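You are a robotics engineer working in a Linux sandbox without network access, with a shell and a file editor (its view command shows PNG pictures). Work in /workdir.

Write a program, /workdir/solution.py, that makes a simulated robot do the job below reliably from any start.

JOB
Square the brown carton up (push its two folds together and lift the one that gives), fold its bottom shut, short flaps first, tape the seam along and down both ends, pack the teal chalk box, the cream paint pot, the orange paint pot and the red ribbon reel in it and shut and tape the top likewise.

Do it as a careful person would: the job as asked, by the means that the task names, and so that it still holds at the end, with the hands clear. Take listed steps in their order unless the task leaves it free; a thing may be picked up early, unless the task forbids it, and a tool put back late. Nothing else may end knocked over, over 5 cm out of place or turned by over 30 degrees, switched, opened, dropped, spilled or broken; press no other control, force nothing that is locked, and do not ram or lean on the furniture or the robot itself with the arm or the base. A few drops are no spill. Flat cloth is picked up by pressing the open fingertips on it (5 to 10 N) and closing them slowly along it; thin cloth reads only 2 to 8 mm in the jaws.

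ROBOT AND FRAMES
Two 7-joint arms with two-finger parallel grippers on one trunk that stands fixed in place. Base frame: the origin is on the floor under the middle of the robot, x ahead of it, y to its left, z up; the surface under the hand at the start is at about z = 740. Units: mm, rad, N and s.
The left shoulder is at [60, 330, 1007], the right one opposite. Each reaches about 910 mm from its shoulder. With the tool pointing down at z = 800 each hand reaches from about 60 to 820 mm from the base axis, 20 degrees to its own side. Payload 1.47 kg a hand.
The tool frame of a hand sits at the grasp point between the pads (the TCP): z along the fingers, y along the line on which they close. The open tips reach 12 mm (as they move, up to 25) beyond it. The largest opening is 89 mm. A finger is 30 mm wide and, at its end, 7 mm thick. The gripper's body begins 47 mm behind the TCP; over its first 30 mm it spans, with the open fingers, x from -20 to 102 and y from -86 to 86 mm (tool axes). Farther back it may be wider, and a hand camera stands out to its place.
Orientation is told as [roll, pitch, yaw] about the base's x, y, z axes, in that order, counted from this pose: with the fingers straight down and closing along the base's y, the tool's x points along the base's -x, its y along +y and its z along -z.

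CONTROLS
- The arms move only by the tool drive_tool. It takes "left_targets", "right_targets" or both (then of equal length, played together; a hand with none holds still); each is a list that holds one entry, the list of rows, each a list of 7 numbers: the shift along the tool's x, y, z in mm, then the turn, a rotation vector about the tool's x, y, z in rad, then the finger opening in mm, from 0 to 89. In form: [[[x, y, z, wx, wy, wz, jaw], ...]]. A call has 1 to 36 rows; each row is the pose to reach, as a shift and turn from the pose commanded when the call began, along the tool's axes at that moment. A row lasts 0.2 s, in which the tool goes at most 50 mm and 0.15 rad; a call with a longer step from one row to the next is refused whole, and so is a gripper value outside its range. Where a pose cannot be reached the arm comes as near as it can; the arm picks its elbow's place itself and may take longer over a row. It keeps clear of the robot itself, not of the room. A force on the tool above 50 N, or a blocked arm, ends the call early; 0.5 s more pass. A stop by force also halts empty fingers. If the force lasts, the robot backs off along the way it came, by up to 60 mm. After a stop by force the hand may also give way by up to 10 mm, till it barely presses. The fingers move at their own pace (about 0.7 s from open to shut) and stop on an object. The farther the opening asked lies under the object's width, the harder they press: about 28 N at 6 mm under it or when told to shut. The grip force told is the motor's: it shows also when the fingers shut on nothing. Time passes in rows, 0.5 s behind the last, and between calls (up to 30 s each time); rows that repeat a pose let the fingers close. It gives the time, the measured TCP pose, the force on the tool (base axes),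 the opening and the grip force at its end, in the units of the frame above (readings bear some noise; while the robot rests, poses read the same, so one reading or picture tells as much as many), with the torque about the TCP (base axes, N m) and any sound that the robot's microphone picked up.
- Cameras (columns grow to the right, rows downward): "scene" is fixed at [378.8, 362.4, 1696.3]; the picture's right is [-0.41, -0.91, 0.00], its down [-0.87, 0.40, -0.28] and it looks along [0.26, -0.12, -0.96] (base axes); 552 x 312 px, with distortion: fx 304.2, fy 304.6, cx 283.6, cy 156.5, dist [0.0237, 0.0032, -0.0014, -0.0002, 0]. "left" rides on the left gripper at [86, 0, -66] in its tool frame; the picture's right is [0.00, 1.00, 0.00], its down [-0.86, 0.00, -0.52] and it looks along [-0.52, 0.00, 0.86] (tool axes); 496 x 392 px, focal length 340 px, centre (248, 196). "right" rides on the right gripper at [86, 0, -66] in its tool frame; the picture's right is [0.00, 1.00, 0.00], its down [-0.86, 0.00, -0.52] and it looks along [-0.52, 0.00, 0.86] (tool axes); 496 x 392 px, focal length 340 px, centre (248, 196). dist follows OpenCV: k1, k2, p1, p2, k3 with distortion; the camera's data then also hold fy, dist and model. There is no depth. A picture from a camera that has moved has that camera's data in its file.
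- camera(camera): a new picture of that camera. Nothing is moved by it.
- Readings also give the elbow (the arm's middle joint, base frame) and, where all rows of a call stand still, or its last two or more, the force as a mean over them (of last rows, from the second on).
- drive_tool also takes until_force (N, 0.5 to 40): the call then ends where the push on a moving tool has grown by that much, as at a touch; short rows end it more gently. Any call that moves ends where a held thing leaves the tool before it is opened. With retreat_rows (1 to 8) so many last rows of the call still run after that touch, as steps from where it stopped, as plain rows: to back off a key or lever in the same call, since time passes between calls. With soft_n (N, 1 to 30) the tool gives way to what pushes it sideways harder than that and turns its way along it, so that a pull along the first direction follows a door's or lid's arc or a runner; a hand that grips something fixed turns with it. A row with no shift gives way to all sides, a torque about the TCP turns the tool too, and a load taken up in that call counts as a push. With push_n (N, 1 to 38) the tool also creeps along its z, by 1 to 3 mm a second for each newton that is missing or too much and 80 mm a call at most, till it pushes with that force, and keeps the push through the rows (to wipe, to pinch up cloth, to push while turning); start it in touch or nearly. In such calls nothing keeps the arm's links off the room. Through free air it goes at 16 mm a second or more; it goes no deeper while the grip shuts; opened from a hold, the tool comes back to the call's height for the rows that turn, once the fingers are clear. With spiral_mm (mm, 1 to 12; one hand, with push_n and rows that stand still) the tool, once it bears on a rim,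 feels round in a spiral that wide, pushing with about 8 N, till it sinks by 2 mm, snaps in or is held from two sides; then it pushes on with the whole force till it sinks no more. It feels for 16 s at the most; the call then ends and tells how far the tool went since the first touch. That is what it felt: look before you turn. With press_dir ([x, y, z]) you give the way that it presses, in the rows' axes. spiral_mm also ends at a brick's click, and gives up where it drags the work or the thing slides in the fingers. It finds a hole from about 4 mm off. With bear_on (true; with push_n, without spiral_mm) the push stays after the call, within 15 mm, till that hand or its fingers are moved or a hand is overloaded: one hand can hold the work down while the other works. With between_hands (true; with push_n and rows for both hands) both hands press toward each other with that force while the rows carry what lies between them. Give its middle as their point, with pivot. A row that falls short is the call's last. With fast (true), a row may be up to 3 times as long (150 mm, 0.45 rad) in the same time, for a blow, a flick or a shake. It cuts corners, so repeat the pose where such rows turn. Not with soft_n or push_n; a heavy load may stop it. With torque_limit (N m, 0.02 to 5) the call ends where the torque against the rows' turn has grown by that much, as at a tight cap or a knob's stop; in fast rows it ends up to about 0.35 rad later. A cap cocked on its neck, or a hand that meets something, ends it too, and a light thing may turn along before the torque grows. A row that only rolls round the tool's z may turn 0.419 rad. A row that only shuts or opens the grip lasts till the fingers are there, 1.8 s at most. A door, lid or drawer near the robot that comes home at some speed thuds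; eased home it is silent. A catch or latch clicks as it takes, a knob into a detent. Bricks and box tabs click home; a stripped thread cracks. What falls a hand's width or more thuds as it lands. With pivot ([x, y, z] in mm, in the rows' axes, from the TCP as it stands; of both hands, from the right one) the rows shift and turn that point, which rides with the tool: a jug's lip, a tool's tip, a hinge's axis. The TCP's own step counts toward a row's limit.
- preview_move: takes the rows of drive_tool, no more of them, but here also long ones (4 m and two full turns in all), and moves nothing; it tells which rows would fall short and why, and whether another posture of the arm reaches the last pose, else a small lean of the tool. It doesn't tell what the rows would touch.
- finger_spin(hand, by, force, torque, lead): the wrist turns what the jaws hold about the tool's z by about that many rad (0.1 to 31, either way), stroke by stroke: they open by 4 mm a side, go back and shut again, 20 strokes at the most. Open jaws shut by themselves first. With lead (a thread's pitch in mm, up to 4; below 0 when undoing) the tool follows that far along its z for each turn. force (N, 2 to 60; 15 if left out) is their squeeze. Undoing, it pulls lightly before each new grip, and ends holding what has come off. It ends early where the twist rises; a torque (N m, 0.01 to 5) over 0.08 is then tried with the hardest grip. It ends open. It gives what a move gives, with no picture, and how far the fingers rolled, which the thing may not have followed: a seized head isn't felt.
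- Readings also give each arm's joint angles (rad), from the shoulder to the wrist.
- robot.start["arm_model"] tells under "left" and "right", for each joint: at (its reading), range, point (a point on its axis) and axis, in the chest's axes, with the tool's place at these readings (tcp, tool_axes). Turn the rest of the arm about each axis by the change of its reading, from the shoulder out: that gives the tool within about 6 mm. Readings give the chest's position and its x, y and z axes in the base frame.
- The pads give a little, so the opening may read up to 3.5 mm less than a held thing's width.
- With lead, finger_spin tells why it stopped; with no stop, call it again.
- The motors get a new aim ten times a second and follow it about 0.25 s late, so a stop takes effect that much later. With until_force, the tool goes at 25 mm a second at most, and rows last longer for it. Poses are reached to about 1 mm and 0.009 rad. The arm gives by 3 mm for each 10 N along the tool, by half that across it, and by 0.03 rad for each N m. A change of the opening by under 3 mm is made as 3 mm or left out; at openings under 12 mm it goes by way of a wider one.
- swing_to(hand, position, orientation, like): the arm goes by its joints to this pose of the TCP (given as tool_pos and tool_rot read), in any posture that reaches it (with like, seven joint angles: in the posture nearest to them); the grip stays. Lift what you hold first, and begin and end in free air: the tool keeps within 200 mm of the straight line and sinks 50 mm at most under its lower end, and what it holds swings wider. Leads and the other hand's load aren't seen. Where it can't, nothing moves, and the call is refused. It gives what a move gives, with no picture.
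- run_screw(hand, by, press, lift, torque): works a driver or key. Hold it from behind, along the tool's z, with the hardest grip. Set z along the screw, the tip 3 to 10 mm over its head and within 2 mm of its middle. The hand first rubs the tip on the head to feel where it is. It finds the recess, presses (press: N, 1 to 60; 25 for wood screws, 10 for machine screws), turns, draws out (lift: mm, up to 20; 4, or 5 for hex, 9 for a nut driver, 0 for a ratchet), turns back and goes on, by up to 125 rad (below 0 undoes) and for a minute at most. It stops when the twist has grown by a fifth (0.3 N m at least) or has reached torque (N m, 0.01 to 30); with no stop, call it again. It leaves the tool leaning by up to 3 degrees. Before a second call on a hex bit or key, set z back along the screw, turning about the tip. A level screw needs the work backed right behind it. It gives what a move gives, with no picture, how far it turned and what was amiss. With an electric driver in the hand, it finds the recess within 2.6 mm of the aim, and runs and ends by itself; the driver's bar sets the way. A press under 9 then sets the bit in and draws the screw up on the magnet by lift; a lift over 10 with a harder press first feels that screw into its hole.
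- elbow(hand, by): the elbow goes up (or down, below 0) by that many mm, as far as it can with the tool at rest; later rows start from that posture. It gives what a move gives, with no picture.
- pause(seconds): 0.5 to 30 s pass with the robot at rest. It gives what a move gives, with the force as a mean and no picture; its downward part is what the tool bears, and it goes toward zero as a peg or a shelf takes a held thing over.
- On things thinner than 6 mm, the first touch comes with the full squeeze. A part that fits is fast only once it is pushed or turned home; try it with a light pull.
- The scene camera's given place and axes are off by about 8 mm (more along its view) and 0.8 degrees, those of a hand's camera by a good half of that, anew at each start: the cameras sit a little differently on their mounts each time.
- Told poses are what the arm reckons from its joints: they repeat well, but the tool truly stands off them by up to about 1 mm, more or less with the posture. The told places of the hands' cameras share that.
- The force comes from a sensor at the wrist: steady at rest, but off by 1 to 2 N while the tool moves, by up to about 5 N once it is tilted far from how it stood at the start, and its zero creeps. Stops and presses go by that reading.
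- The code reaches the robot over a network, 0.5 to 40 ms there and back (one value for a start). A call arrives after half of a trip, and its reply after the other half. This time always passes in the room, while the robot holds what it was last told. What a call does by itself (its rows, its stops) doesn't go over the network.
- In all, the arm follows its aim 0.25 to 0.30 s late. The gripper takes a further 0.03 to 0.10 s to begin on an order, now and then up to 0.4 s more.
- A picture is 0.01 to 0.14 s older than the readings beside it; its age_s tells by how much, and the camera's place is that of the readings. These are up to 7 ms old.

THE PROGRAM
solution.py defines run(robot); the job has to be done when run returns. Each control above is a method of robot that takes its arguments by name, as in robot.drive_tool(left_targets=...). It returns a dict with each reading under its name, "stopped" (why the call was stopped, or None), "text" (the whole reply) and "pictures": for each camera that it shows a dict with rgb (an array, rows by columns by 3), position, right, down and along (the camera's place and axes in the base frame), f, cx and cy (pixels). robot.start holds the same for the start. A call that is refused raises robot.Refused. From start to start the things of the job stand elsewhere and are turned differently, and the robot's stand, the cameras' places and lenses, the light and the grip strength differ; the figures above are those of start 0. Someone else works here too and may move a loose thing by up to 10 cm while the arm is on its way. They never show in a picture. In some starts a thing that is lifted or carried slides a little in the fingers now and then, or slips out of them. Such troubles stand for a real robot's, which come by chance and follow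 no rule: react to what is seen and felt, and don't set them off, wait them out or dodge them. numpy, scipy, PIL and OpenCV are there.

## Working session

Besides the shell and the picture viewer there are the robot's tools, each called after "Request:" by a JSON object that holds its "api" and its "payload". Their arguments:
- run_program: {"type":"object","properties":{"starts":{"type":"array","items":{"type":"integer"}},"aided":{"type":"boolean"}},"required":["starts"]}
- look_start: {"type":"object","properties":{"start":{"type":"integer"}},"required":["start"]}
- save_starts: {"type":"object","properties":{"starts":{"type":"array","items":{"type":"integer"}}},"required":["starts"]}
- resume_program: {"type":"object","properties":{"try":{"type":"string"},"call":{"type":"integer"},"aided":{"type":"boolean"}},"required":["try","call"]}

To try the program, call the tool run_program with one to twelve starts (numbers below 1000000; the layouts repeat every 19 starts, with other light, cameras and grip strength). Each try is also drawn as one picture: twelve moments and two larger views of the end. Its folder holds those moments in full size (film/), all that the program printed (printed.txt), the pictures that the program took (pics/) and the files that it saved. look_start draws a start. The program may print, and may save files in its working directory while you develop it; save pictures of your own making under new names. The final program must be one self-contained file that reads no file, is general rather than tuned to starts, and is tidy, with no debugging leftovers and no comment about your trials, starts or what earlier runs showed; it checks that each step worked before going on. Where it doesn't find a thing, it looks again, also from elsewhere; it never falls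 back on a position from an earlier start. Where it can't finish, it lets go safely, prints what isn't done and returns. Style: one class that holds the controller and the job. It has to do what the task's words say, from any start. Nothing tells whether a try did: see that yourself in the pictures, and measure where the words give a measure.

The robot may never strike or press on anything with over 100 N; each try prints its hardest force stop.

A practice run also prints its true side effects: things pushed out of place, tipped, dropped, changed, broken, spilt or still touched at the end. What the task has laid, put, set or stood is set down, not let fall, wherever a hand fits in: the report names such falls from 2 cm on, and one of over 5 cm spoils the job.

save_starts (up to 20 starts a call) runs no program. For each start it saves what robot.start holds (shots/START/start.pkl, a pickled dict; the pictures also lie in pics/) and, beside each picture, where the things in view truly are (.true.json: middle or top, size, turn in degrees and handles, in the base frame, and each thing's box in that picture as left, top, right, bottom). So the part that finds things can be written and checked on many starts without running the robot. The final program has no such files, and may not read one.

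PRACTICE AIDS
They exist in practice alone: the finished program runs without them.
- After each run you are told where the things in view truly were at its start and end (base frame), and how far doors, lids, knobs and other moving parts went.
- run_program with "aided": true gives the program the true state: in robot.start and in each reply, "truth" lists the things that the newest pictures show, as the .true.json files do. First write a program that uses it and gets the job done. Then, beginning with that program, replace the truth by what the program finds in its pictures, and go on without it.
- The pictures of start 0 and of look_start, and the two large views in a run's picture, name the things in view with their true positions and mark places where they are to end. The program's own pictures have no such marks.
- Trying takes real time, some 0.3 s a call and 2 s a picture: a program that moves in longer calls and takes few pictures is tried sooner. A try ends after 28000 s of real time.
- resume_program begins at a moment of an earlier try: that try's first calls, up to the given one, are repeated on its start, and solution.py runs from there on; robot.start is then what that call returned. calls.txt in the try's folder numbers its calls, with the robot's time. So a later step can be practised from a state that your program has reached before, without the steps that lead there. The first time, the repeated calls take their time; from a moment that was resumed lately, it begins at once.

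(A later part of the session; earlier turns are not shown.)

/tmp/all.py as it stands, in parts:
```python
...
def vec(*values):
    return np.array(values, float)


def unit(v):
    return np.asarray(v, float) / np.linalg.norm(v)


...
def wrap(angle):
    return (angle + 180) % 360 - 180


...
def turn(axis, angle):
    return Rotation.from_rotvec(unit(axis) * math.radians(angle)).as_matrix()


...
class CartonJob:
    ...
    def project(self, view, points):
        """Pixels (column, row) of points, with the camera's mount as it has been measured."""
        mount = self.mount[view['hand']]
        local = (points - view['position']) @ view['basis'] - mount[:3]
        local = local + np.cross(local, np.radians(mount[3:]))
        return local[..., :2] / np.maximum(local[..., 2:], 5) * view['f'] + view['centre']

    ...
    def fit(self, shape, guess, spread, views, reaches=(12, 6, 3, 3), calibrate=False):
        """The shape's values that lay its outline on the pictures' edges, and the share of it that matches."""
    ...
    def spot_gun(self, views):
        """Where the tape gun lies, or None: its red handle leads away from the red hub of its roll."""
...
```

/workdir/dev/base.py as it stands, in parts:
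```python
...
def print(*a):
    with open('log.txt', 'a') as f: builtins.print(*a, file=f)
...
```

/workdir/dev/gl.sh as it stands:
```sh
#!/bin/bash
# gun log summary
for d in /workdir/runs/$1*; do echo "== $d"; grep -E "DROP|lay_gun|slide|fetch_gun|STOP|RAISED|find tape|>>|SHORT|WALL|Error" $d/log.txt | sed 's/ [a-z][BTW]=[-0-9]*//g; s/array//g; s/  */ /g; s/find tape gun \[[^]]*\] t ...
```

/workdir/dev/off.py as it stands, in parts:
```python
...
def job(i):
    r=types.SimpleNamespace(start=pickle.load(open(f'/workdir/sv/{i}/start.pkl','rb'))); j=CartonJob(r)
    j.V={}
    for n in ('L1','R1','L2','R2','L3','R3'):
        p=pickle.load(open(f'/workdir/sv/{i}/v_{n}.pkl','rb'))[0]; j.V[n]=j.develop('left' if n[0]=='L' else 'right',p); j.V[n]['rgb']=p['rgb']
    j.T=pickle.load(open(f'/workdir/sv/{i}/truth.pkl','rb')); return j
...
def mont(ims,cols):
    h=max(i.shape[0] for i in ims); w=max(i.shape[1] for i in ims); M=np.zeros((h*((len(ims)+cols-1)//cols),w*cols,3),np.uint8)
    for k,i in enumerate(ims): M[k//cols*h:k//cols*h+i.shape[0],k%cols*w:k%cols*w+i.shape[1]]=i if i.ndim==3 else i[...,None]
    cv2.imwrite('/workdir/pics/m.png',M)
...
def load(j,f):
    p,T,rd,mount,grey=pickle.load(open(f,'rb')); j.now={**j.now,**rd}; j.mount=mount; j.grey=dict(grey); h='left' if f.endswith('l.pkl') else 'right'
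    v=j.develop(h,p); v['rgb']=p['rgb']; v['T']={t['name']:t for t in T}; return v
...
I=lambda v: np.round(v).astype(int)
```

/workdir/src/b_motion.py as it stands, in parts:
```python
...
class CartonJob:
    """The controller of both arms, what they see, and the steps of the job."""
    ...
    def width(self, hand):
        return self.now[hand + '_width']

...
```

```bash
cd /workdir && dev/gl.sh 073 60 150
```

```text
== /workdir/runs/073_start20
DROP out 0.55 [ 551 -176 1031]
#159 f[-31 189 10] -90 [594, -21, 789], -87.0, 90
#169 slide -90 [585, -88, 817], -96.0, 90 C[428 12 864] y-10 
#171 f[ 2 -4 -5] -90 [585, -88, 817], -96.0, 90
#181 slide -90 [ 577, -121, 827], -95.0, 90 C[428 12 864] y-10 
#183 f[-2 -9 -2] -90 [ 577, -121, 827], -95.0, 90
#199 f[-1 -2 0] -90 [ 584, -181, 789], -89.0, 90
#211 lay_gun_home -90 [ 240, -407, 790], -167.0, 38 C[428 12 864] y-10 
#219 f[-20 32 4] 180 [ 223, -395, 772], -156.0, 4
#221 f[154 81 1] 180 [ 223, -391, 769], -153.0, 0
#234 lay_gun_home 180 [ 398, -315, 770], 13.0, 1 C[428 12 864] y-10 
#238 f[ 0 -1 0] 0 [ 398, -315, 769], 13.0, 0
 #240 SHORT overhead<find right row 18 row 18: joint 5, 7 at its end 1 is at the shoulder; short by 2.0 mm and 0.122 rad
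#241 f[-1 -1 0] 0 [ 398, -315, 769], 13.0, 0
 #242 SHORT fetch_gun<<lambda> right row 1 row 1: joint 5, 7 at its end 1 is at the shoulder; short by 4.0 mm and 0.017 rad
 #243 SHORT fetch_gun<<lambda> right row 3 row 3: joint 5, 7 at its end 1 is at the shoulder; short by 5.0 mm and 0.017 rad
 #246 SHORT overhead<find right row 2 row 2: joint 5, 7 at its end 1 is at the shoulder; short by 13.0 mm and 0.035 rad
#247 f[-1 -1 0] 0 [ 398, -315, 769], 13.0, 0
 #248 SHORT overhead<find right row 2 row 2: joint 5, 7 at its end 1 is at the shoulder; short by 12.0 mm and 0.035 rad
#249 f[-1 -1 0] 0 [ 398, -315, 769], 13.0, 0
 #250 SHORT fetch_gun<<lambda> right row 1 row 1: joint 5, 7 at its end 1 is at the shoulder; short by 6.0 mm and 0.017 rad
 #251 SHORT fetch_gun<<lambda> right row 4 row 4: joint 5, 7 at its end 1 is at the shoulder; short by 5.0 mm and 0.017 rad
#253 fetch_gun RAISED "the tape gun couldn't be brought back" 0.26 0.06 C[428 12 864] y-10 t90
 #254 SHORT find_carton<find_carton_afresh right row 11 row 11: joint 6 at its end 1 is at the shoulder; short by 16.0 mm and 0.07 rad
 #256 SHORT find_carton<find_carton_afresh right row 2 row 2: joint 5, 6 at its end 1 is at the shoulder; short by 4.0 mm and 0.017 rad
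 #259 SHORT find_carton<find_carton_afresh right row 2 row 2: joint 5, 6 at its end 1 is at the shoulder; short by 10.0 mm and 0.035 rad
 #261 SHORT find_carton<find_carton_afresh right row 2 row 2: joint 3, 5, 6 at its end 1 is at the shoulder; short by 11.0 mm and 0.052 rad
 #264 WALL 16 park<<lambda> [ 1 -8 0 24 0 15 -5] [ 333 309 1076]
 #266 SHORT overhead<find right row 13 row 13: joint 5, 7 at its end 1 is at the shoulder; short by 20.0 mm and 0.087 rad
#267 f[-1 -1 0] 0 [ 398, -315, 769], 13.0, 0
 #268 SHORT overhead<find right row 2 row 2: joint 5, 7 at its end 1 is at the shoulder; short by 8.0 mm and 0.035 rad
#269 f[-1 -1 0] 0 [ 398, -315, 769], 13.0, 0
 #270 SHORT fetch_gun<<lambda> right row 1 row 1: joint 5, 7 at its end 1 is at the shoulder; short by 6.0 mm and 0.017 rad
 #271 SHORT fetch_gun<<lambda> right row 3 row 3: joint 5, 7 at its end 1 is at the shoulder; short by 5.0 mm and 0.017 rad
 #274 SHORT overhead<find right row 2 row 2: joint 5, 7 at its end 1 is at the shoulder; short by 14.0 mm and 0.017 rad
#275 f[-1 -1 0] 0 [ 398, -315, 769], 13.0, 0
 #276 SHORT overhead<find right row 2 row 2: joint 5, 7 at its end 1 is at the shoulder; short by 13.0 mm and 0.017 rad
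#277 f[-1 -1 0] 0 [ 398, -315, 769], 13.0, 0
 #278 SHORT fetch_gun<<lambda> right row 1 row 1: joint 5, 7 at its end 1 is at the shoulder; short by 7.0 mm and 0.017 rad
 #279 SHORT fetch_gun<<lambda> right row 4 row 4: joint 5, 7 at its end 1 is at the shoulder; short by 5.0 mm and 0.017 rad
 #282 SHORT overhead<find right row 2 row 2: joint 5, 7 at its end 1 is at the shoulder; short by 17.0 mm and 0.017 rad
#283 f[-1 -1 0] 0 [ 398, -315, 769], 13.0, 0
 #284 SHORT overhead<find right row 2 row 2: joint 5, 7 at its end 1 is at the shoulder; short by 9.0 mm and 0.017 rad
#285 f[-1 -1 0] 0 [ 398, -315, 769], 13.0, 0
 #286 SHORT fetch_gun<<lambda> right row 1 row 1: joint 5, 7 at its end 1 is at the shoulder; short by 6.0 mm and 0.017 rad
 #287 SHORT fetch_gun<<lambda> right row 4 row 4: joint 5, 7 at its end 1 is at the shoulder; short by 5.0 mm and 0.017 rad
 #290 SHORT overhead<find right row 2 row 2: joint 5, 7 at its end 1 is at the shoulder; short by 10.0 mm and 0.017 rad
#291 f[-2 -1 0] 0 [ 398, -315, 769], 13.0, 0
 #292 SHORT overhead<find right row 2 row 2: joint 5, 7 at its end 1 is at the shoulder; short by 9.0 mm and 0.017 rad
#293 f[-1 -1 0] 0 [ 398, -315, 769], 13.0, 0
 #294 SHORT fetch_gun<<lambda> right row 1 row 1: joint 5, 7 at its end 1 is at the shoulder; short by 7.0 mm and 0.017 rad
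 #295 SHORT fetch_gun<<lambda> right row 4 row 4: joint 5, 7 at its end 1 is at the shoulder; short by 5.0 mm and 0.017 rad
 #298 SHORT overhead<find right row 3 row 3: joint 5, 7 at its end 1 is at the shoulder; short by 27.0 mm and 0.017 rad
#299 f[-1 -1 0] 0 [ 398, -315, 769], 13.0, 0
 #300 SHORT overhead<find right row 2 row 2: joint 5, 7 at its end 1 is at the shoulder; short by 10.0 mm and 0.017 rad
#301 f[-1 -1 0] 0 [ 398, -315, 769], 13.0, 0
 #302 SHORT fetch_gun<<lambda> right row 1 row 1: joint 5, 7 at its end 1 is at the shoulder; short by 5.0 mm and 0.017 rad
 #303 SHORT fetch_gun<<lambda> right row 4 row 4: joint 5, 7 at its end 1 is at the shoulder; short by 5.0 mm and 0.017 rad
 #305 SHORT fetch_gun<<lambda> right row 7 row 7: joint 5, 6, 7 at its end 1 is at the shoulder; short by 12.0 mm and 0.0 rad
 #306 SHORT overhead<find right row 2 row 2: joint 5, 7 at its end 1 is at the shoulder; short by 10.0 mm and 0.017 rad
== /workdir/runs/073_start27
DROP out 0.55 [ 651 -200 1031]
#162 f[0 0 0] 180 [660, 13, 767], 34.0, 176
 #169 SHORT lay_gun_home<fetch_gun right row 30 row 30: the arm is stretched; short by 7.0 mm and 0.052 rad
#173 lay_gun_home 180 [ 693, -287, 773], 2.0, 6 C[493 33 864] y8 t9
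#177 f[ 1 -1 1] 0 [ 691, -287, 769], 2.0, 0
#179 fetch_gun 0 [ 691, -287, 769], 2.0, 0 C[493 33 864] y8 t9
DROP back 1 [ 503 -126 1167]
#219 f[-2 1 2] -90 [ 663, -144, 794], 164.0, 90
#230 slide -90 [ 617, -216, 767], 158.0, 176 C[490 -29 864] y-15 
#232 f[-1 -1 0] 180 [ 617, -216, 767], 158.0, 176
 #238 SHORT lay_gun_home<fetch_gun right row 24 row 24: the arm is stretched; short by 5.0 mm and 0.07 rad
#242 lay_gun_home 180 [ 688, -288, 770], 2.0, 1 C[490 -29 864] y-15 
#246 f[ 0 -1 0] 0 [ 688, -288, 769], 2.0, 0
#248 fetch_gun 0 [ 688, -288, 769], 2.0, 0 C[490 -29 864] y-15 
DROP out 1 [ 644 -119 1058]
#270 f[203 -9 2] 180 [ 684, -223, 767], -174.0, 176
 #276 SHORT lay_gun_home<fetch_gun right row 34 row 34: the arm is stretched; short by 7.0 mm and 0.052 rad
#280 lay_gun_home 180 [ 448, -297, 767], -178.0, 176 C[490 -29 864] y-15 
#288 f[-2 -1 0] 180 [ 448, -298, 767], -178.0, 176
 #294 SHORT lay_gun_home<fetch_gun right row 27 row 27: the arm is stretched; short by 9.0 mm and 0.035 rad
#298 lay_gun_home 180 [ 697, -289, 773], 2.0, 6 C[490 -29 864] y-15 
#302 f[ 0 -1 0] 0 [ 698, -289, 769], 2.0, 0
#304 fetch_gun 0 [ 698, -289, 769], 2.0, 0 C[490 -29 864] y-15 
DROP back 0.7 [ 554 -184 1112]
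#334 f[-1 0 0] 180 [ 702, -168, 767], -132.0, 174
#336 f[ 0 -1 0] 180 [ 703, -168, 767], -132.0, 174
#346 slide 180 [ 664, -254, 767], -131.0, 176 C[490 -29 864] y-15 
#348 f[ 0 -2 0] 180 [ 664, -254, 767], -131.0, 176
 #354 SHORT lay_gun_home<fetch_gun right row 27 row 27: the arm is stretched; short by 6.0 mm and 0.035 rad
 #357 STOP lay_gun_home<fetch_gun stopped in row 34 right hand: the force on the tool passed its limit at 65 N the readin
#357 lay_gun_home RAISED 'a hand met something' 0.09 0.05 C[490 -29 864] y-15 t90
 #359 STOP fetch_gun<<lambda> stopped in row 4 right hand: the held thing left the tool; 
#373 f[-1 -1 0] -90 [ 571, -200, 789], -85.0, 90
#383 slide -90 [ 617, -228, 789], -84.0, 90 C[493 -26 864] y-13 
#385 f[ 1 -1 -1] -90 [ 617, -228, 789], -84.0, 90
#397 slide -90 [ 648, -253, 790], -81.0, 90 C[493 -26 864] y-13 
#399 f[ 0 -1 0] -90 [ 648, -252, 789], -81.0, 90
 #405 STOP lay_gun_home<fetch_gun stopped in row 17 right hand: the held thing left the tool; 
#405 lay_gun_home RAISED Slipped'the tape gun slipped out of the hand' 0.63 0.04 C[493 -26 864] y-13 t90
 #407 SHORT fetch_gun<<lambda> right row 8 row 8: the arm is stretched; short by 6.0 mm and 0.0 rad
#417 f[0 0 0] -90 [ 625, -227, 789], -85.0, 90
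#429 slide -90 [ 651, -248, 791], -81.0, 90 C[493 -26 864] y-13 
#431 f[ 0 0 -1] -90 [ 651, -246, 789], -81.0, 90
 #438 SHORT lay_gun_home<fetch_gun right row 7 row 7: the arm is stretched; short by 6.0 mm and 0.052 rad
#443 lay_gun_home -90 [ 703, -327, 789], 7.0, 40 C[493 -26 864] y-13 
#451 f[0 0 0] 0 [ 703, -330, 769], 12.0, 0
 #459 SHORT lay_gun_home<fetch_gun right row 27 row 27: the arm is stretched; short by 11.0 mm and 0.052 rad
 #462 STOP lay_gun_home<fetch_gun stopped in row 15 right hand: the held thing left the tool; 
#462 lay_gun_home RAISED Slipped'the tape gun slipped out of the hand' 0.27 0.04 C[493 -26 864] y-13 t90
#481 f[-74 203 2] 180 [ 762, -136, 767], -62.0, 176
 #488 SHORT lay_gun_home<fetch_gun right row 13 row 13: the arm is stretched; short by 6.0 mm and 0.052 rad
#492 lay_gun_home 180 [ 700, -287, 773], 2.0, 6 C[490 -11 864] y-11 
#496 f[ 0 -1 0] 0 [ 696, -287, 769], 3.0, 0
#498 fetch_gun 0 [ 696, -287, 769], 3.0, 0 C[490 -11 864] y-11 
== /workdir/runs/073_start28
DROP out 0.55 [ 631 -180 1031]
#166 f[0 0 0] 180 [584, -68, 767], 16.0, 176
 #183 STOP lay_gun_home<fetch_gun stopped in row 6 right hand: the held thing left the tool; 
#183 lay_gun_home RAISED Slipped'the tape gun slipped out of the hand' 0.24 0.04 C[447 9 864] y-7 t90
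#213 find RAISED "the tape gun wasn't found" 0.29 0.05 C[447 9 864] y-7 t90
#241 find RAISED "the tape gun wasn't found" 0.05 0.04 C[447 9 864] y-7 t90
#269 find RAISED "the tape gun wasn't found" 0.13 0.04 C[447 9 864] y-7 t90
#296 find RAISED "the tape gun wasn't found" 0.10 0.04 C[447 9 864] y-7 t90
#325 find RAISED "the tape gun wasn't found" 0.29 0.04 C[447 9 864] y-7 t90
#352 find RAISED "the tape gun wasn't found" 0.30 0.04 C[447 9 864] y-7 t90
#381 find RAISED "the tape gun wasn't found" 0.26 0.04 C[447 9 864] y-7 t90
== /workdir/runs/073_start33
DROP out 0.55 [ 559 -179 1031]
#188 f[-1 1 0] 180 [635, -49, 767], -97.0, 175
#190 f[0 0 0] 180 [636, -49, 767], -97.0, 175
#200 slide 180 [ 593, -135, 769], -96.0, 180 C[417 2 864] y-14 
#210 f[ 0 -1 -1] 180 [ 593, -135, 769], -96.0, 180
#229 slide 180 [ 551, -220, 767], -96.0, 176 C[417 2 864] y-14 
#231 f[1 0 0] 180 [ 551, -220, 767], -96.0, 176
#242 lay_gun_home 180 [ 490, -291, 773], 30.0, 6 C[417 2 864] y-14 
#246 f[0 1 0] 0 [ 490, -291, 769], 31.0, 0
#248 fetch_gun 0 [ 490, -291, 769], 31.0, 0 C[417 2 864] y-14 
DROP back 1 [ 432 -92 1164]
#277 f[ 1 1 -1] 0 [ 542, -119, 769], 148.0, 0
#286 slide 0 [ 466, -174, 769], 155.0, 0 C[425 19 864] y-11 
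#288 f[ 0 2 -1] 0 [ 466, -174, 769], 155.0, 0
 #296 STOP lay_gun_home<fetch_gun stopped in row 18 right hand: the held thing left the tool; 
#296 lay_gun_home RAISED Slipped'the tape gun slipped out of the hand' 0.05 0.08 C[425 19 864] y-11 t90
#308 f[-1 2 -2] -90 [ 577, -339, 795], 89.0, 90
#319 slide -90 [ 548, -321, 790], 88.0, 90 C[425 19 864] y-11 
#321 f[-1 0 0] -90 [ 548, -322, 789], 88.0, 90
#333 lay_gun_home -90 [ 512, -319, 790], 36.0, 40 C[425 19 864] y-11 
 #335 SHORT fetch_gun<<lambda> right row 1 row 1: the arm would meet the robot's body; short by 9.0 mm and 0.0 rad
 #336 SHORT overhead<find right row 3 row 3: the arm would meet the robot's body; short by 4.0 mm and 0.0 rad
#340 f[0 2 0] 0 [ 510, -324, 769], 41.0, 0
 #342 SHORT overhead<find right row 18 row 18: joint 5, 7 at its end 1 is at the shoulder; short by 1.0 mm and 0.175 rad
#343 f[1 1 0] 0 [ 510, -324, 769], 41.0, 0
 #344 SHORT fetch_gun<<lambda> right row 5 row 5: joint 5 at its end 1 is at the shoulder; short by 11.0 mm and 0.087 rad
 #345 SHORT fetch_gun<<lambda> right row 1 row 1: joint 5 at its end 1 is at the shoulder; short by 4.0 mm and 0.0 rad
 #348 SHORT overhead<find right row 6 row 6: joint 5, 7 at its end 1 is at the shoulder; short by 8.0 mm and 0.052 rad
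#349 f[1 1 0] 0 [ 510, -324, 769], 41.0, 0
 #350 SHORT overhead<find right row 2 row 2: joint 5, 7 at its end 1 is at the shoulder; short by 6.0 mm and 0.035 rad
#351 f[1 1 0] 0 [ 510, -324, 769], 41.0, 0
 #352 SHORT fetch_gun<<lambda> right row 4 row 4: joint 5 at its end 1 is at the shoulder; short by 5.0 mm and 0.035 rad
 #357 SHORT lay_gun_home<fetch_gun right row 26 row 26: joint 1, 6 at its end 1 is at the shoulder; short by 11.0 mm and 0.035 rad
 #358 STOP lay_gun_home<fetch_gun stopped in row 14 right hand: the held thing left the tool; 
#358 lay_gun_home RAISED Slipped'the tape gun slipped out of the hand' 0.14 0.06 C[429 30 864] y-8 t90
 #361 SHORT find_carton<find_carton_afresh right row 4 row 4: joint 5, 7 at its end 1 is at the shoulder; short by 10.0 mm and 0.07 rad
 #363 SHORT find_carton<find_carton_afresh right row 1 row 1: joint 5, 7 at its end 1 is at the shoulder; short by 5.0 mm and 0.035 rad
 #371 STOP park<<lambda> stopped in row 16 left hand: the arm was blocked forearm on something outside; the com
 #371 >> park<<lambda> hardest press of base, trunk or arm so far 71 N [ -98 362 1257] [ 216 -341 1260]
 #371 WALL 9 park<<lambda> [ 2 -7 -1 24 -1 14 -10] [ 342 318 1062]
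 #373 SHORT find_carton<find_carton_afresh right row 1 row 1: joint 5, 7 at its end 1 is at the shoulder; short by 5.0 mm and 0.035 rad
 #387 SHORT overhead<find right row 2 row 2: joint 5, 7 at its end 1 is at the shoulder; short by 7.0 mm and 0.052 rad
 #389 SHORT overhead<find right row 2 row 2: joint 5, 7 at its end 1 is at the shoulder; short by 10.0 mm and 0.052 rad
 #391 SHORT overhead<find right row 2 row 2: joint 5, 7 at its end 1 is at the shoulder; short by 19.0 mm and 0.035 rad
 #393 SHORT overhead<find right row 2 row 2: joint 5, 7 at its end 1 is at the shoulder; short by 7.0 mm and 0.035 rad
 #395 SHORT overhead<find right row 1 row 1: joint 5, 7 at its end 1 is at the shoulder; short by 6.0 mm and 0.017 rad
 #397 SHORT overhead<find right row 1 row 1: joint 5, 7 at its end 1 is at the shoulder; short by 7.0 mm and 0.017 rad
 #399 SHORT overhead<find right row 1 row 1: joint 5, 7 at its end 1 is at the shoulder; short by 5.0 mm and 0.017 rad
 #401 SHORT overhead<find right row 1 row 1: joint 5, 7 at its end 1 is at the shoulder; short by 7.0 mm and 0.017 rad
 #403 SHORT overhead<find right row 1 row 1: joint 5, 7 at its end 1 is at the shoulder; short by 9.0 mm and 0.017 rad
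 #405 SHORT overhead<find right row 1 row 1: joint 5, 7 at its end 1 is at the shoulder; short by 6.0 mm and 0.017 rad
#406 find RAISED "the tape gun wasn't found" 0.26 0.02 C[429 30 864] y-8 t90
 #407 SHORT find_carton<find_carton_afresh right row 1 row 1: joint 5, 7 at its end 1 is at the shoulder; short by 5.0 mm and 0.035 rad
 #417 STOP park<<lambda> stopped in row 12 left hand: the arm was blocked forearm on something outside; the com
 #417 >> park<<lambda> hardest press of base, trunk or arm so far 78 N [ -89 365 1263] [ 201 -343 1269]
 #417 WALL 5 park<<lambda> [ 2 -7 -1 24 -1 14 -8] [ 344 306 1065]
 #419 SHORT find_carton<find_carton_afresh right row 1 row 1: joint 5, 7 at its end 1 is at the shoulder; short by 5.0 mm and 0.035 rad
 #433 SHORT overhead<find right row 2 row 2: joint 5, 7 at its end 1 is at the shoulder; short by 7.0 mm and 0.052 rad
 #435 SHORT overhead<find right row 2 row 2: joint 5, 7 at its end 1 is at the shoulder; short by 9.0 mm and 0.052 rad
 #437 SHORT overhead<find right row 2 row 2: joint 5, 7 at its end 1 is at the shoulder; short by 19.0 mm and 0.035 rad
== /workdir/runs/073_start36
DROP out 0.55 [ 651 -197 1030]
#178 f[ 2 -1 1] 180 [ 717, -136, 767], -81.0, 176
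#189 lay_gun_home 180 [ 634, -269, 773], 17.0, 6 C[494 -31 864] y-13 
#193 f[ 2 -1 0] 0 [ 634, -270, 769], 17.0, 0
#195 fetch_gun 0 [ 634, -270, 769], 17.0, 0 C[494 -31 864] y-13 
DROP back 1 [ 511 -129 1166]
#220 f[-1 -2 0] -90 [ 670, -176, 789], 168.0, 90
 #229 STOP lay_gun_home<fetch_gun stopped in row 12 right hand: the held thing left the tool; 
#229 lay_gun_home RAISED Slipped'the tape gun slipped out of the hand' 0.39 0.07 C[494 -31 864] y-13 t90
#240 f[177 30 -1] 180 [ 651, -141, 769], -171.0, 0
#242 f[ 1 -1 0] 0 [ 651, -141, 769], -171.0, 0
#253 lay_gun_home 0 [ 649, -266, 771], 17.0, 1 C[494 -31 864] y-13 
#257 f[ 1 -1 0] 0 [ 648, -267, 769], 17.0, 0
#259 fetch_gun 0 [ 648, -267, 769], 17.0, 0 C[494 -31 864] y-13 
DROP out 1 [ 648 -122 1058]
#281 f[ 0 -1 0] 0 [713, -12, 769], -135.0, 0
#295 slide 0 [ 676, -105, 769], -136.0, 0 C[495 -16 864] y-9 t
#297 f[1 0 1] 0 [ 676, -105, 769], -136.0, 0
 #308 STOP lay_gun_home<fetch_gun stopped in row 14 right hand: the held thing left the tool; 
#308 lay_gun_home RAISED Slipped'the tape gun slipped out of the hand' 0.13 0.04 C[495 -16 864] y-9 t90
#323 f[-112 178 3] 180 [ 691, -181, 767], -50.0, 176
#334 slide 180 [ 702, -274, 767], -50.0, 176 C[495 -16 864] y-9 t
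#336 f[ 2 -2 0] 180 [ 702, -274, 767], -50.0, 176
#347 lay_gun_home 180 [ 656, -266, 773], 17.0, 6 C[495 -16 864] y-9 t
#351 f[ 1 -2 0] 0 [ 653, -266, 769], 17.0, 0
#353 fetch_gun 0 [ 653, -266, 769], 17.0, 0 C[495 -16 864] y-9 t
DROP back 0.7 [ 554 -178 1113]
#396 f[166 143 0] 180 [ 734, -156, 767], -130.0, 176
#410 lay_gun_home 180 [ 664, -301, 767], 17.0, 176 C[492 -30 864] y-14 
#418 f[-1 2 1] 180 [ 661, -296, 767], 16.0, 175
#424 f[0 1 0] 180 [ 659, -293, 768], 16.0, 174
#441 lay_gun_home 180 [ 663, -266, 773], 17.0, 6 C[492 -30 864] y-14 
#445 f[ 1 -1 0] 0 [ 662, -267, 769], 17.0, 0
#447 fetch_gun 0 [ 662, -267, 769], 17.0, 0 C[492 -30 864] y-14 
```

```bash
cd /workdir && grep -nE "^ *#(35[7-9]|36[0-9]|37[0-2]) " runs/073_start33/log.txt | cut -c1-200; echo; grep -h "WALL" runs/07[0-3]*/log.txt | cut -c1-100 | sort | uniq | head -20; cat dev/t23.py; cat dev/off.py; cat dev/pk.py
```

```text
80:  #357 SHORT lay_gun_home<fetch_gun right row 26 (row 26: joint 1, 6 at its end (1 is at the shoulder); short by 11.0 mm and 0.035 rad)
81:  #358 STOP lay_gun_home<fetch_gun stopped in row 14 (right hand): the held thing left the tool; the commanded pose is now th
82:#358 lay_gun_home RAISED Slipped('the tape gun slipped out of the hand') 0.14 0.06 C[429  30 864] y-8 t90 bB=41 fB=45 lB=86 lW=90 rB=86
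83:#360 let_go
84:  #361 SHORT find_carton<find_carton_afresh right row 4 (row 4: joint 5, 7 at its end (1 is at the shoulder); short by 10.0 mm and 0.07 rad)
85:  #363 SHORT find_carton<find_carton_afresh right row 1 (row 1: joint 5, 7 at its end (1 is at the shoulder); short by 5.0 mm and 0.035 rad)
86:#365 find_carton standing_tube [441.9 108.6  -8.7  90.7  86.   44.7] [0.86, 0.42, 0.53, 0.75, 0.81] C[429  30 864] y-8 t90 bB=41 fB=45 fT=1 lB=86 lW=90
87:  #366 SHORT find_carton<find_carton_afresh right row 1 (row 1: joint 5, 7 at its end (1 is at the shoulder); short by 5.0 mm and 0.035 rad)
88:  #368 SHORT find_carton<find_carton_afresh right row 1 (row 1: joint 5, 7 at its end (1 is at the shoulder); short by 5.0 mm and 0.035 rad)
89:#370 find_carton standing_tube [441.1 108.7  -8.6  90.4  86.   44.9] [0.8, 0.4, 0.51, 0.77, 0.78] C[429  30 864] y-8 t90 bB=41 fB=45 fT=1 lB=86 lW=90
90:  #371 STOP park<<lambda> stopped in row 16 (left hand): the arm was blocked (forearm on something outside); the com
91:  #371 >> park<<lambda> hardest press of base, trunk or arm so far 71 N [ -98  362 1257] [ 216 -341 1260]
92:  #371 WALL 9 park<<lambda> [  2  -7  -1  24  -1  14 -10] [ 342  318 1062]
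93:#371 let_go

  #264 WALL 16 park<<lambda> [ 1 -8  0 24  0 15 -5] [ 333  309 1076]
  #280 WALL 20 pick<put_in [ -1   1  -2  23  -5   8 -12] [445 534 838]
  #281 WALL 16 pick<put_in [ -1   2  -3  24  -5   6 -11] [446 533 788]
  #282 WALL 16 pick<put_in [ -1   2  -3  24  -5   6 -12] [446 533 788]
  #283 WALL 19 pick<put_in [ -1   2  -2  24  -5   7 -12] [446 533 817]
  #369 WALL 5 overhead<find [ 2 -5 -1 25 -2  7  2] [ 479  302 1042]
  #371 WALL 9 park<<lambda> [  2  -7  -1  24  -1  14 -10] [ 342  318 1062]
  #399 WALL 16 overhead<find [ 2 -5 -1 25 -1  7  2] [ 480  302 1042]
  #402 WALL 4 park<<lambda> [ 2 -8 -1 24 -1 14 -7] [ 338  320 1069]
  #417 WALL 5 park<<lambda> [ 2 -7 -1 24 -1 14 -8] [ 344  306 1065]
  #463 WALL 6 park<<lambda> [ 2 -7 -1 24  0 14 -6] [ 343  295 1070]
  #540 WALL 1 park<<lambda> [ 2 -8 -1 24 -1 14 -8] [ 341  324 1066]
  #678 WALL 3 park<<lambda> [ 2 -8 -1 24 -1 14 -8] [ 342  325 1066]
from off import *
import os
for r in sorted(glob.glob('/workdir/runs/070*'))+['/workdir/runs/067_start7']:
  L=open(r+'/log.txt').read().split('\n')
  d=[int(l.split()[0][1:]) for l in L if l.startswith('#') and ' take_gun' in l]
  j=job(int(r.split('start')[1])%19); j.gun_home=1
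  for f in sorted(glob.glob(r+'/v_*r.pkl')):
    if not d or int(f[-8:-5])<d[0]: continue
    v=load(j,f); T=v['T'].get('red tape gun')
    if not T or v['basis'][2,2]>-0.95: continue
    px=j.project(v,vec(*T['centre']))
    sh=[]
    def spy(shape,*a,**k):
        r=CartonJob.fit(j,shape,*a,**k); sh.append(round(float(r[1]),2)); return r
    j.fit=spy; p=j.spot_gun([v])
    print(r[-7:],f[-8:-5],I(px),'true',I(T['centre']),T['yaw'],T['tilt'],'->',None if p is None else I(np.r_[p[:2]-T['centre'][:2],wrap(p[2]-T['yaw'])]),j.gun_rest,max(sh or [0]))
# offline harness
import sys,pickle,time,types,glob
sys.path.insert(0,'/workdir/dev')
import numpy as np
np.set_printoptions(precision=1,suppress=True,linewidth=200)
src=''.join(open(f).read()+'\n\n' for f in sorted(glob.glob('/workdir/src/*.py')))
exec(compile(src,'all','exec'),globals())
open('/tmp/all.py','w').write(src)
def job(i):
    r=types.SimpleNamespace(start=pickle.load(open(f'/workdir/sv/{i}/start.pkl','rb'))); j=CartonJob(r)
    j.V={}
    for n in ('L1','R1','L2','R2','L3','R3'):
        p=pickle.load(open(f'/workdir/sv/{i}/v_{n}.pkl','rb'))[0]; j.V[n]=j.develop('left' if n[0]=='L' else 'right',p); j.V[n]['rgb']=p['rgb']
    j.T=pickle.load(open(f'/workdir/sv/{i}/truth.pkl','rb')); return j
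def true_blank(T):
    loc={'front bottom flap':(0,-86),'front top flap':(0,86),'back bottom flap':(150,-86),'back top flap':(150,86),'back wall':(150,0),'left wall':(-35,0),'left bottom flap':(-35,-82),'left top flap':(-35,82)}
    P=[(loc[k],T['brown carton '+k]['centre'][:2]) for k in loc if 'brown carton '+k in T]
    a=np.array([complex(*p[0]) for p in P])-75; b=np.array([complex(*p[1]) for p in P])
    r=np.vdot(a-a.mean(),b-b.mean()); r/=abs(r); c=b.mean()-r*a.mean(); return vec(c.real,c.imag,np.degrees(np.angle(r)))
def draw(j,view,bodies,sc=2,reach=3):
    im=cv2.resize(view['rgb'][:,:,::-1],None,fx=sc,fy=sc,interpolation=cv2.INTER_CUBIC)
    for c,m in j.outline(view,bodies):
        for p in m[:,5:7]: cv2.circle(im,tuple(np.round((p+.5)*sc-.5).astype(int).tolist()),1,(255,0,0),-1)
    for p in j.edges(view,bodies,reach)[0][:,5:7]: im[min(int((p[1]+.5)*sc),im.shape[0]-1),min(int((p[0]+.5)*sc),im.shape[1]-1)]=(0,255,0)
    return im
def mont(ims,cols):
    h=max(i.shape[0] for i in ims); w=max(i.shape[1] for i in ims); M=np.zeros((h*((len(ims)+cols-1)//cols),w*cols,3),np.uint8)
    for k,i in enumerate(ims): M[k//cols*h:k//cols*h+i.shape[0],k%cols*w:k%cols*w+i.shape[1]]=i if i.ndim==3 else i[...,None]
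    cv2.imwrite('/workdir/pics/m.png',M)
def cal(i):
    import os
    j=job(i); V=j.V; f=f'/workdir/sv/{i}/cal.pkl'
    if os.path.exists(f): j.mount,j.blank=pickle.load(open(f,'rb')); return j
    a,q=j.fit(flat_blank,true_blank(j.T),(50,50,20),[V['L1'],V['R1']],(20,12,6))
    j.blank,q2=j.fit(flat_blank,a,(50,50,20),list(V.values()),(8,5,3,3),calibrate=True)
    pickle.dump((j.mount,j.blank),open(f,'wb')); return j
def load(j,f):
    p,T,rd,mount,grey=pickle.load(open(f,'rb')); j.now={**j.now,**rd}; j.mount=mount; j.grey=dict(grey); h='left' if f.endswith('l.pkl') else 'right'
    v=j.develop(h,p); v['rgb']=p['rgb']; v['T']={t['name']:t for t in T}; return v
def room(i):
    j=job(i); r=pickle.load(open(f'/workdir/sv/{i}/room.pkl','rb'))
    j.front,j.side,j.leaflet,j.carton,j.places=r['front'],r['side'],r['leaflet'],vec(*r['blank']),r['places']; return j
I=lambda v: np.round(v).astype(int)
import sys,pickle,cv2,numpy as np
# pk.py cols scale files...
cols=int(sys.argv[1]); sc=float(sys.argv[2]); ims=[]
for f in sys.argv[3:]:
    im=pickle.load(open(f,'rb'))[0]['rgb'][:,:,::-1]; im=cv2.resize(im,None,fx=sc,fy=sc,interpolation=cv2.INTER_AREA if sc<1 else cv2.INTER_CUBIC).copy()
    cv2.putText(im,f.split('/')[-2][-7:]+' '+f.split('/')[-1][2:-4],(3,14),0,.5,(0,255,255),1); ims.append(im)
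h=max(i.shape[0] for i in ims); w=max(i.shape[1] for i in ims); M=np.zeros((h*((len(ims)+cols-1)//cols),w*cols,3),np.uint8)
for k,i in enumerate(ims): M[k//cols*h:k//cols*h+i.shape[0],k%cols*w:k%cols*w+i.shape[1]]=i
cv2.imwrite('/workdir/pics/m.png',M)
```

```bash
cd /workdir && ls runs/073_start28/v_1[89]*; python3 dev/pk.py 3 0.8 runs/073_start28/v_18[5-9]r.pkl runs/073_start28/v_19[0-9]r.pkl runs/073_start28/v_20[0-3]r.pkl | tail -3
```

```text
runs/073_start28/v_187l.pkl
runs/073_start28/v_188r.pkl
runs/073_start28/v_190l.pkl
runs/073_start28/v_191r.pkl
runs/073_start28/v_194r.pkl
runs/073_start28/v_197r.pkl
runs/073_start28/v_199r.pkl
```

View /workdir/pics/m.png

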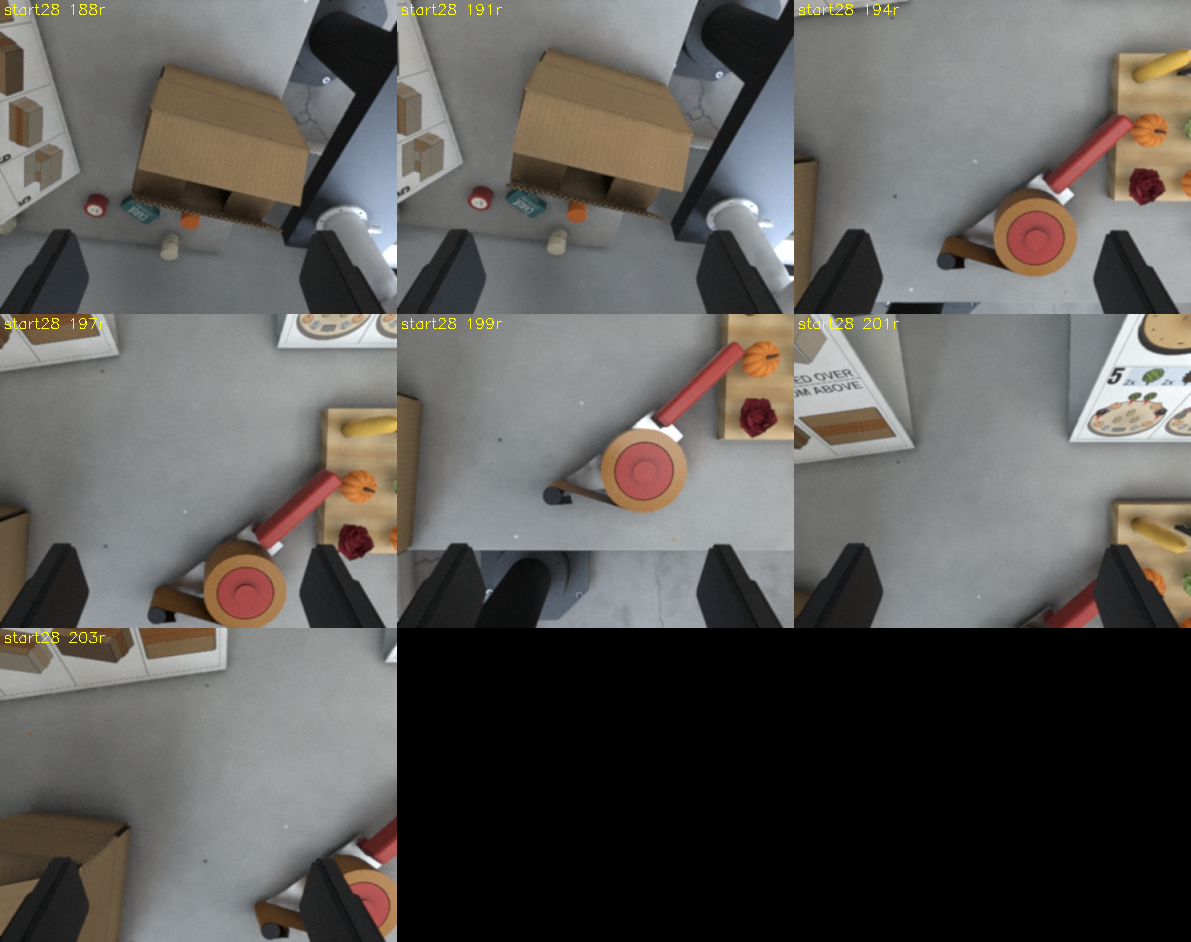

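```bash
cd /workdir && cat > dev/t29.py <<'E'
from off import *
import os, collections
from multiprocessing import Pool
def rest_of(T):
    return 0 if T['tilt']<30 else 180 if T['tilt']>150 else 90
def one(a):
    r,f=a
    j=job(int(r.split('start')[1])%19); j.gun_home=vec(0,0,0)
    v=load(j,f); T=v['T'].get('red tape gun')
    if not T or v['basis'][2,2]>-0.95 or T['centre'][2]>800 or j.width('right')<40: return None
    c=vec(*T['centre']); h=vec(*T['handles'][0]); d=unit(c-h)
    px=j.project(v,np.array([c-d*150,c+d*90])); vis=int(((px>0)&(px<(496,370))).all())
    sh=[]
    def spy(shape,*a,**k):
        r=CartonJob.fit(j,shape,*a,**k); sh.append(round(float(r[1]),2)); return r
    j.fit=spy; p=j.spot_gun([v])
    e=None if p is None else I(np.r_[p[:2]-c[:2],wrap(p[2]-T['yaw'])])
    cat='none' if p is None else 'ok' if np.abs(e).max()<14 and abs(j.gun_rest)==rest_of(T) else 'WRONG'
    return r[-11:],f[-8:-5],vis,rest_of(T),cat,e,j.gun_rest,max(sh or [0]),tuple(I(c)//8)
if __name__=='__main__':
    A=[(r,f) for p in ('070','071','072','073') for r in sorted(glob.glob('/workdir/runs/%s*'%p)) for f in sorted(glob.glob(r+'/v_*r.pkl')) if int(f[-8:-5])>60]
    with Pool(os.cpu_count()) as P: R=[x for x in P.map(one,A,8) if x]
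    print(sorted(collections.Counter(x[2:5] for x in R).items()))
    seen=set()
    for x in R:
        if (x[4]=='WRONG' or (x[4]=='none' and x[2])) and (x[0],x[8],x[4]) not in seen: seen.add((x[0],x[8],x[4])); print(*x[:8])
E
cd dev && nproc && time python3 t29.py
```

```text
2
[((0, 0, 'WRONG'), 1), ((0, 0, 'none'), 9), ((0, 0, 'ok'), 39), ((0, 90, 'WRONG'), 4), ((0, 90, 'none'), 8), ((0, 90, 'ok'), 7), ((0, 180, 'WRONG'), 4), ((0, 180, 'none'), 21), ((0, 180, 'ok'), 6), ((1, 0, 'WRONG'), 3), ((1, 0, 'none'), 18), ((1, 0, 'ok'), 155), ((1, 90, 'WRONG'), 2), ((1, 90, 'none'), 6), ((1, 90, 'ok'), 32), ((1, 180, 'WRONG'), 6), ((1, 180, 'none'), 65), ((1, 180, 'ok'), 46)]
070_start12 145 1 180 WRONG [  42  215 -176] 180 0.78
070_start12 184 0 180 WRONG [  47  214 -179] 180 0.94
070_start12 188 1 180 none None 0 0.55
070_start14 187 1 90 none None 0 0.59
070_start14 205 0 90 WRONG [176  65 168] -90 0.75
070_start17 178 1 180 none None 0 0.51
070_start17 250 1 90 WRONG [-6 21 -8] 90 0.54
070_start17 269 1 90 none None 0 0.51
/070_start8 242 1 180 none None 0 0.6
/070_start8 285 1 180 none None 0 0.56
/070_start8 331 1 180 none None 0 0.51
072_start19 224 1 0 WRONG [176  10 179] 180 0.81
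072_start37 409 1 180 none None 0 0.48
073_start20 159 0 90 WRONG [ -31  189 -170] -90 0.8
073_start20 221 1 0 WRONG [ 154   81 -179] 180 0.85
073_start27 270 0 180 WRONG [ 203   -9 -178] 180 0.83
073_start27 328 1 180 none None 0 0.47
073_start27 369 1 90 none None 0 0.26
073_start27 481 0 180 WRONG [ -74  203 -178] 180 0.89
073_start28 162 1 180 none None 0 0.42
073_start28 194 1 0 none None 0 0.64
073_start33 174 1 180 none None 0 0.51
073_start33 184 1 180 none None 0 0.42
073_start33 202 1 180 none None 0 0.5
073_start33 365 1 180 none None 0 0.49
073_start33 379 1 180 none None 0 0.48
073_start33 490 1 180 WRONG [-153  150 -178] 180 0.72
073_start36 067 0 0 WRONG [  34 -103  -98] -90 0.76
073_start36 240 1 0 WRONG [177  30 179] 180 0.8
073_start36 321 1 180 none None 0 0.6
073_start36 323 1 180 WRONG [-112  178 -177] 180 0.73
073_start36 396 1 180 WRONG [166 143 180] 180 0.78
073_start36 398 1 180 none None 0 0.55
073_start36 414 1 180 none None 0 0.56
073_start36 422 1 180 none None 0 0.47
real	3m11.939s
user	6m10.958s
sys	0m3.477s
```

```bash
cd /workdir && R=runs; python3 dev/pk.py 4 0.7 $R/070_start12/v_145r.pkl $R/070_start12/v_188r.pkl $R/070_start17/v_178r.pkl $R/070_start8/v_242r.pkl $R/072_start19/v_224r.pkl $R/072_start37/v_409r.pkl $R/073_start20/v_221r.pkl $R/073_start27/v_328r.pkl $R/073_start28/v_162r.pkl $R/073_start33/v_174r.pkl $R/073_start33/v_202r.pkl $R/073_start36/v_240r.pkl $R/073_start36/v_321r.pkl $R/073_start36/v_396r.pkl $R/073_start36/v_414r.pkl $R/073_start27/v_369r.pkl
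```

```text
(no output)
```

View /workdir/pics/m.png

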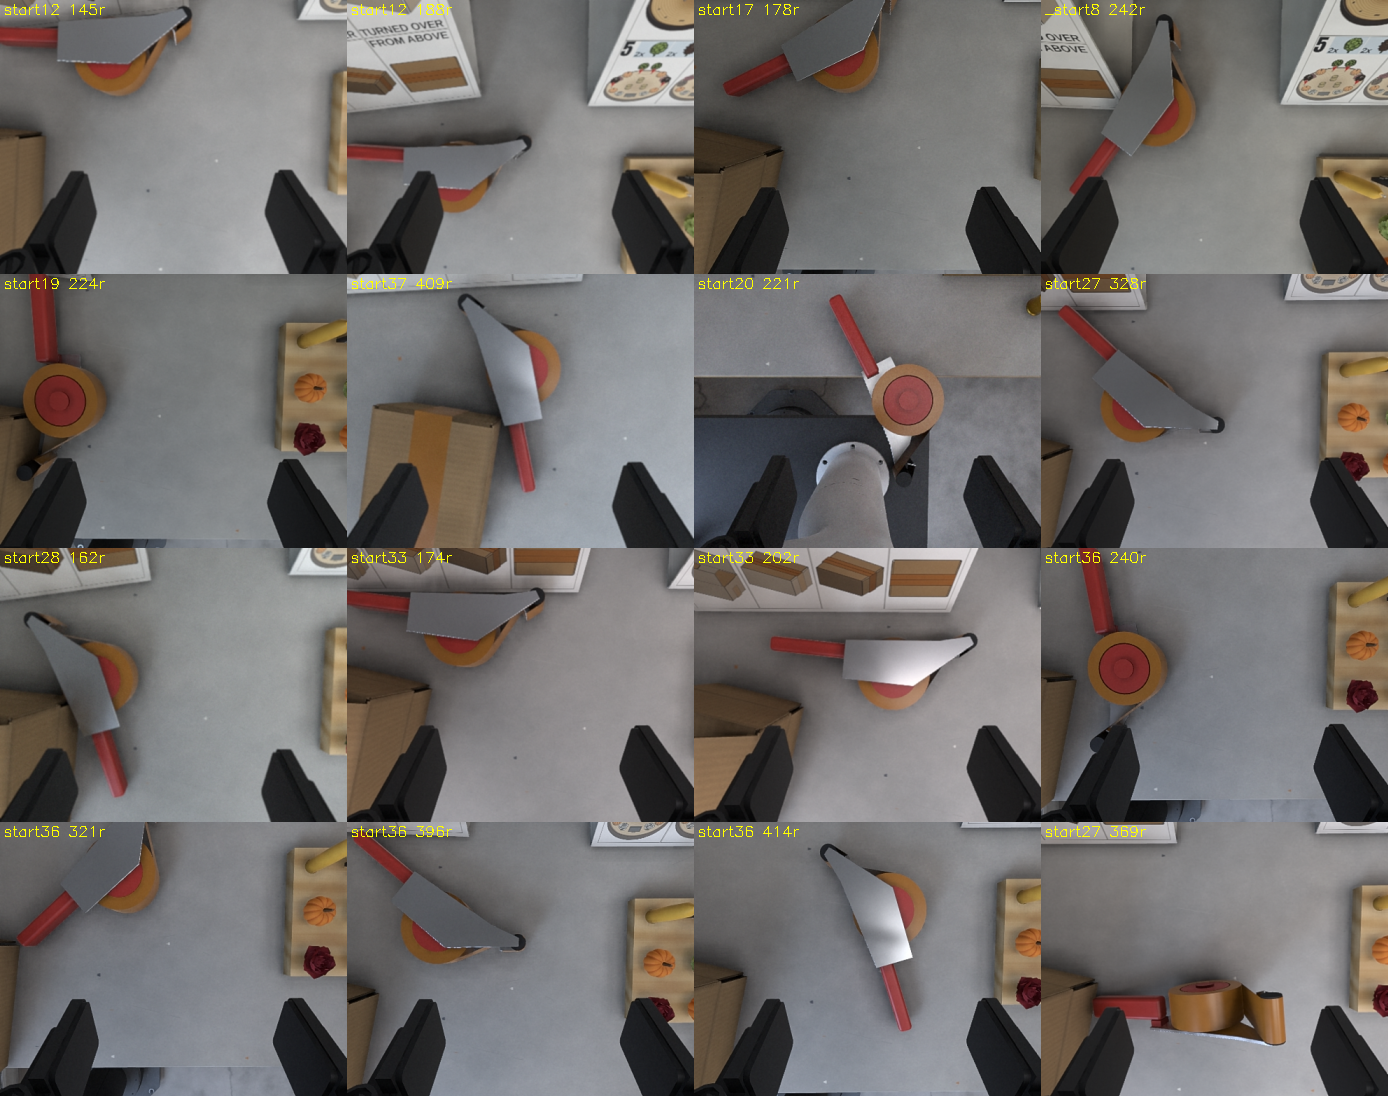

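```bash
cd /workdir/dev && cat > t30.py <<'E'
from off import *
ims=[]
for r,n in (('073_start36',414),('073_start33',202),('072_start37',409)):
    j=job(int(r.split('start')[1])%19); v=load(j,'/workdir/runs/%s/v_%03dr.pkl'%(r,n)); T=v['T']['red tape gun']
    R=turn(Z,T['yaw'])@turn(Y,-4)@turn(X,180); o=vec(*T['centre'])
    g=np.mgrid[-80:80:0.5,-170:170:0.5]; P=np.dstack([g[1],g[0],g[0]*0-28])@R.T+o
    im=cv2.remap(v['rgb'][:,:,::-1],j.project(v,P).astype(np.float32),None,cv2.INTER_CUBIC).copy()
    for x in range(-150,151,50): cv2.line(im,(int((x+170)*2),0),(int((x+170)*2),320),(0,255,255),1); cv2.putText(im,str(x),(int((x+170)*2),12),0,.4,(0,0,0))
    for y in range(-50,51,50): cv2.line(im,(0,int((y+80)*2)),(680,int((y+80)*2)),(0,255,255),1); cv2.putText(im,str(y),(0,int((y+80)*2)),0,.4,(0,0,0))
    ims.append(im)
mont(ims,2)
E
python3 t30.py
```

```text
(no output)
```

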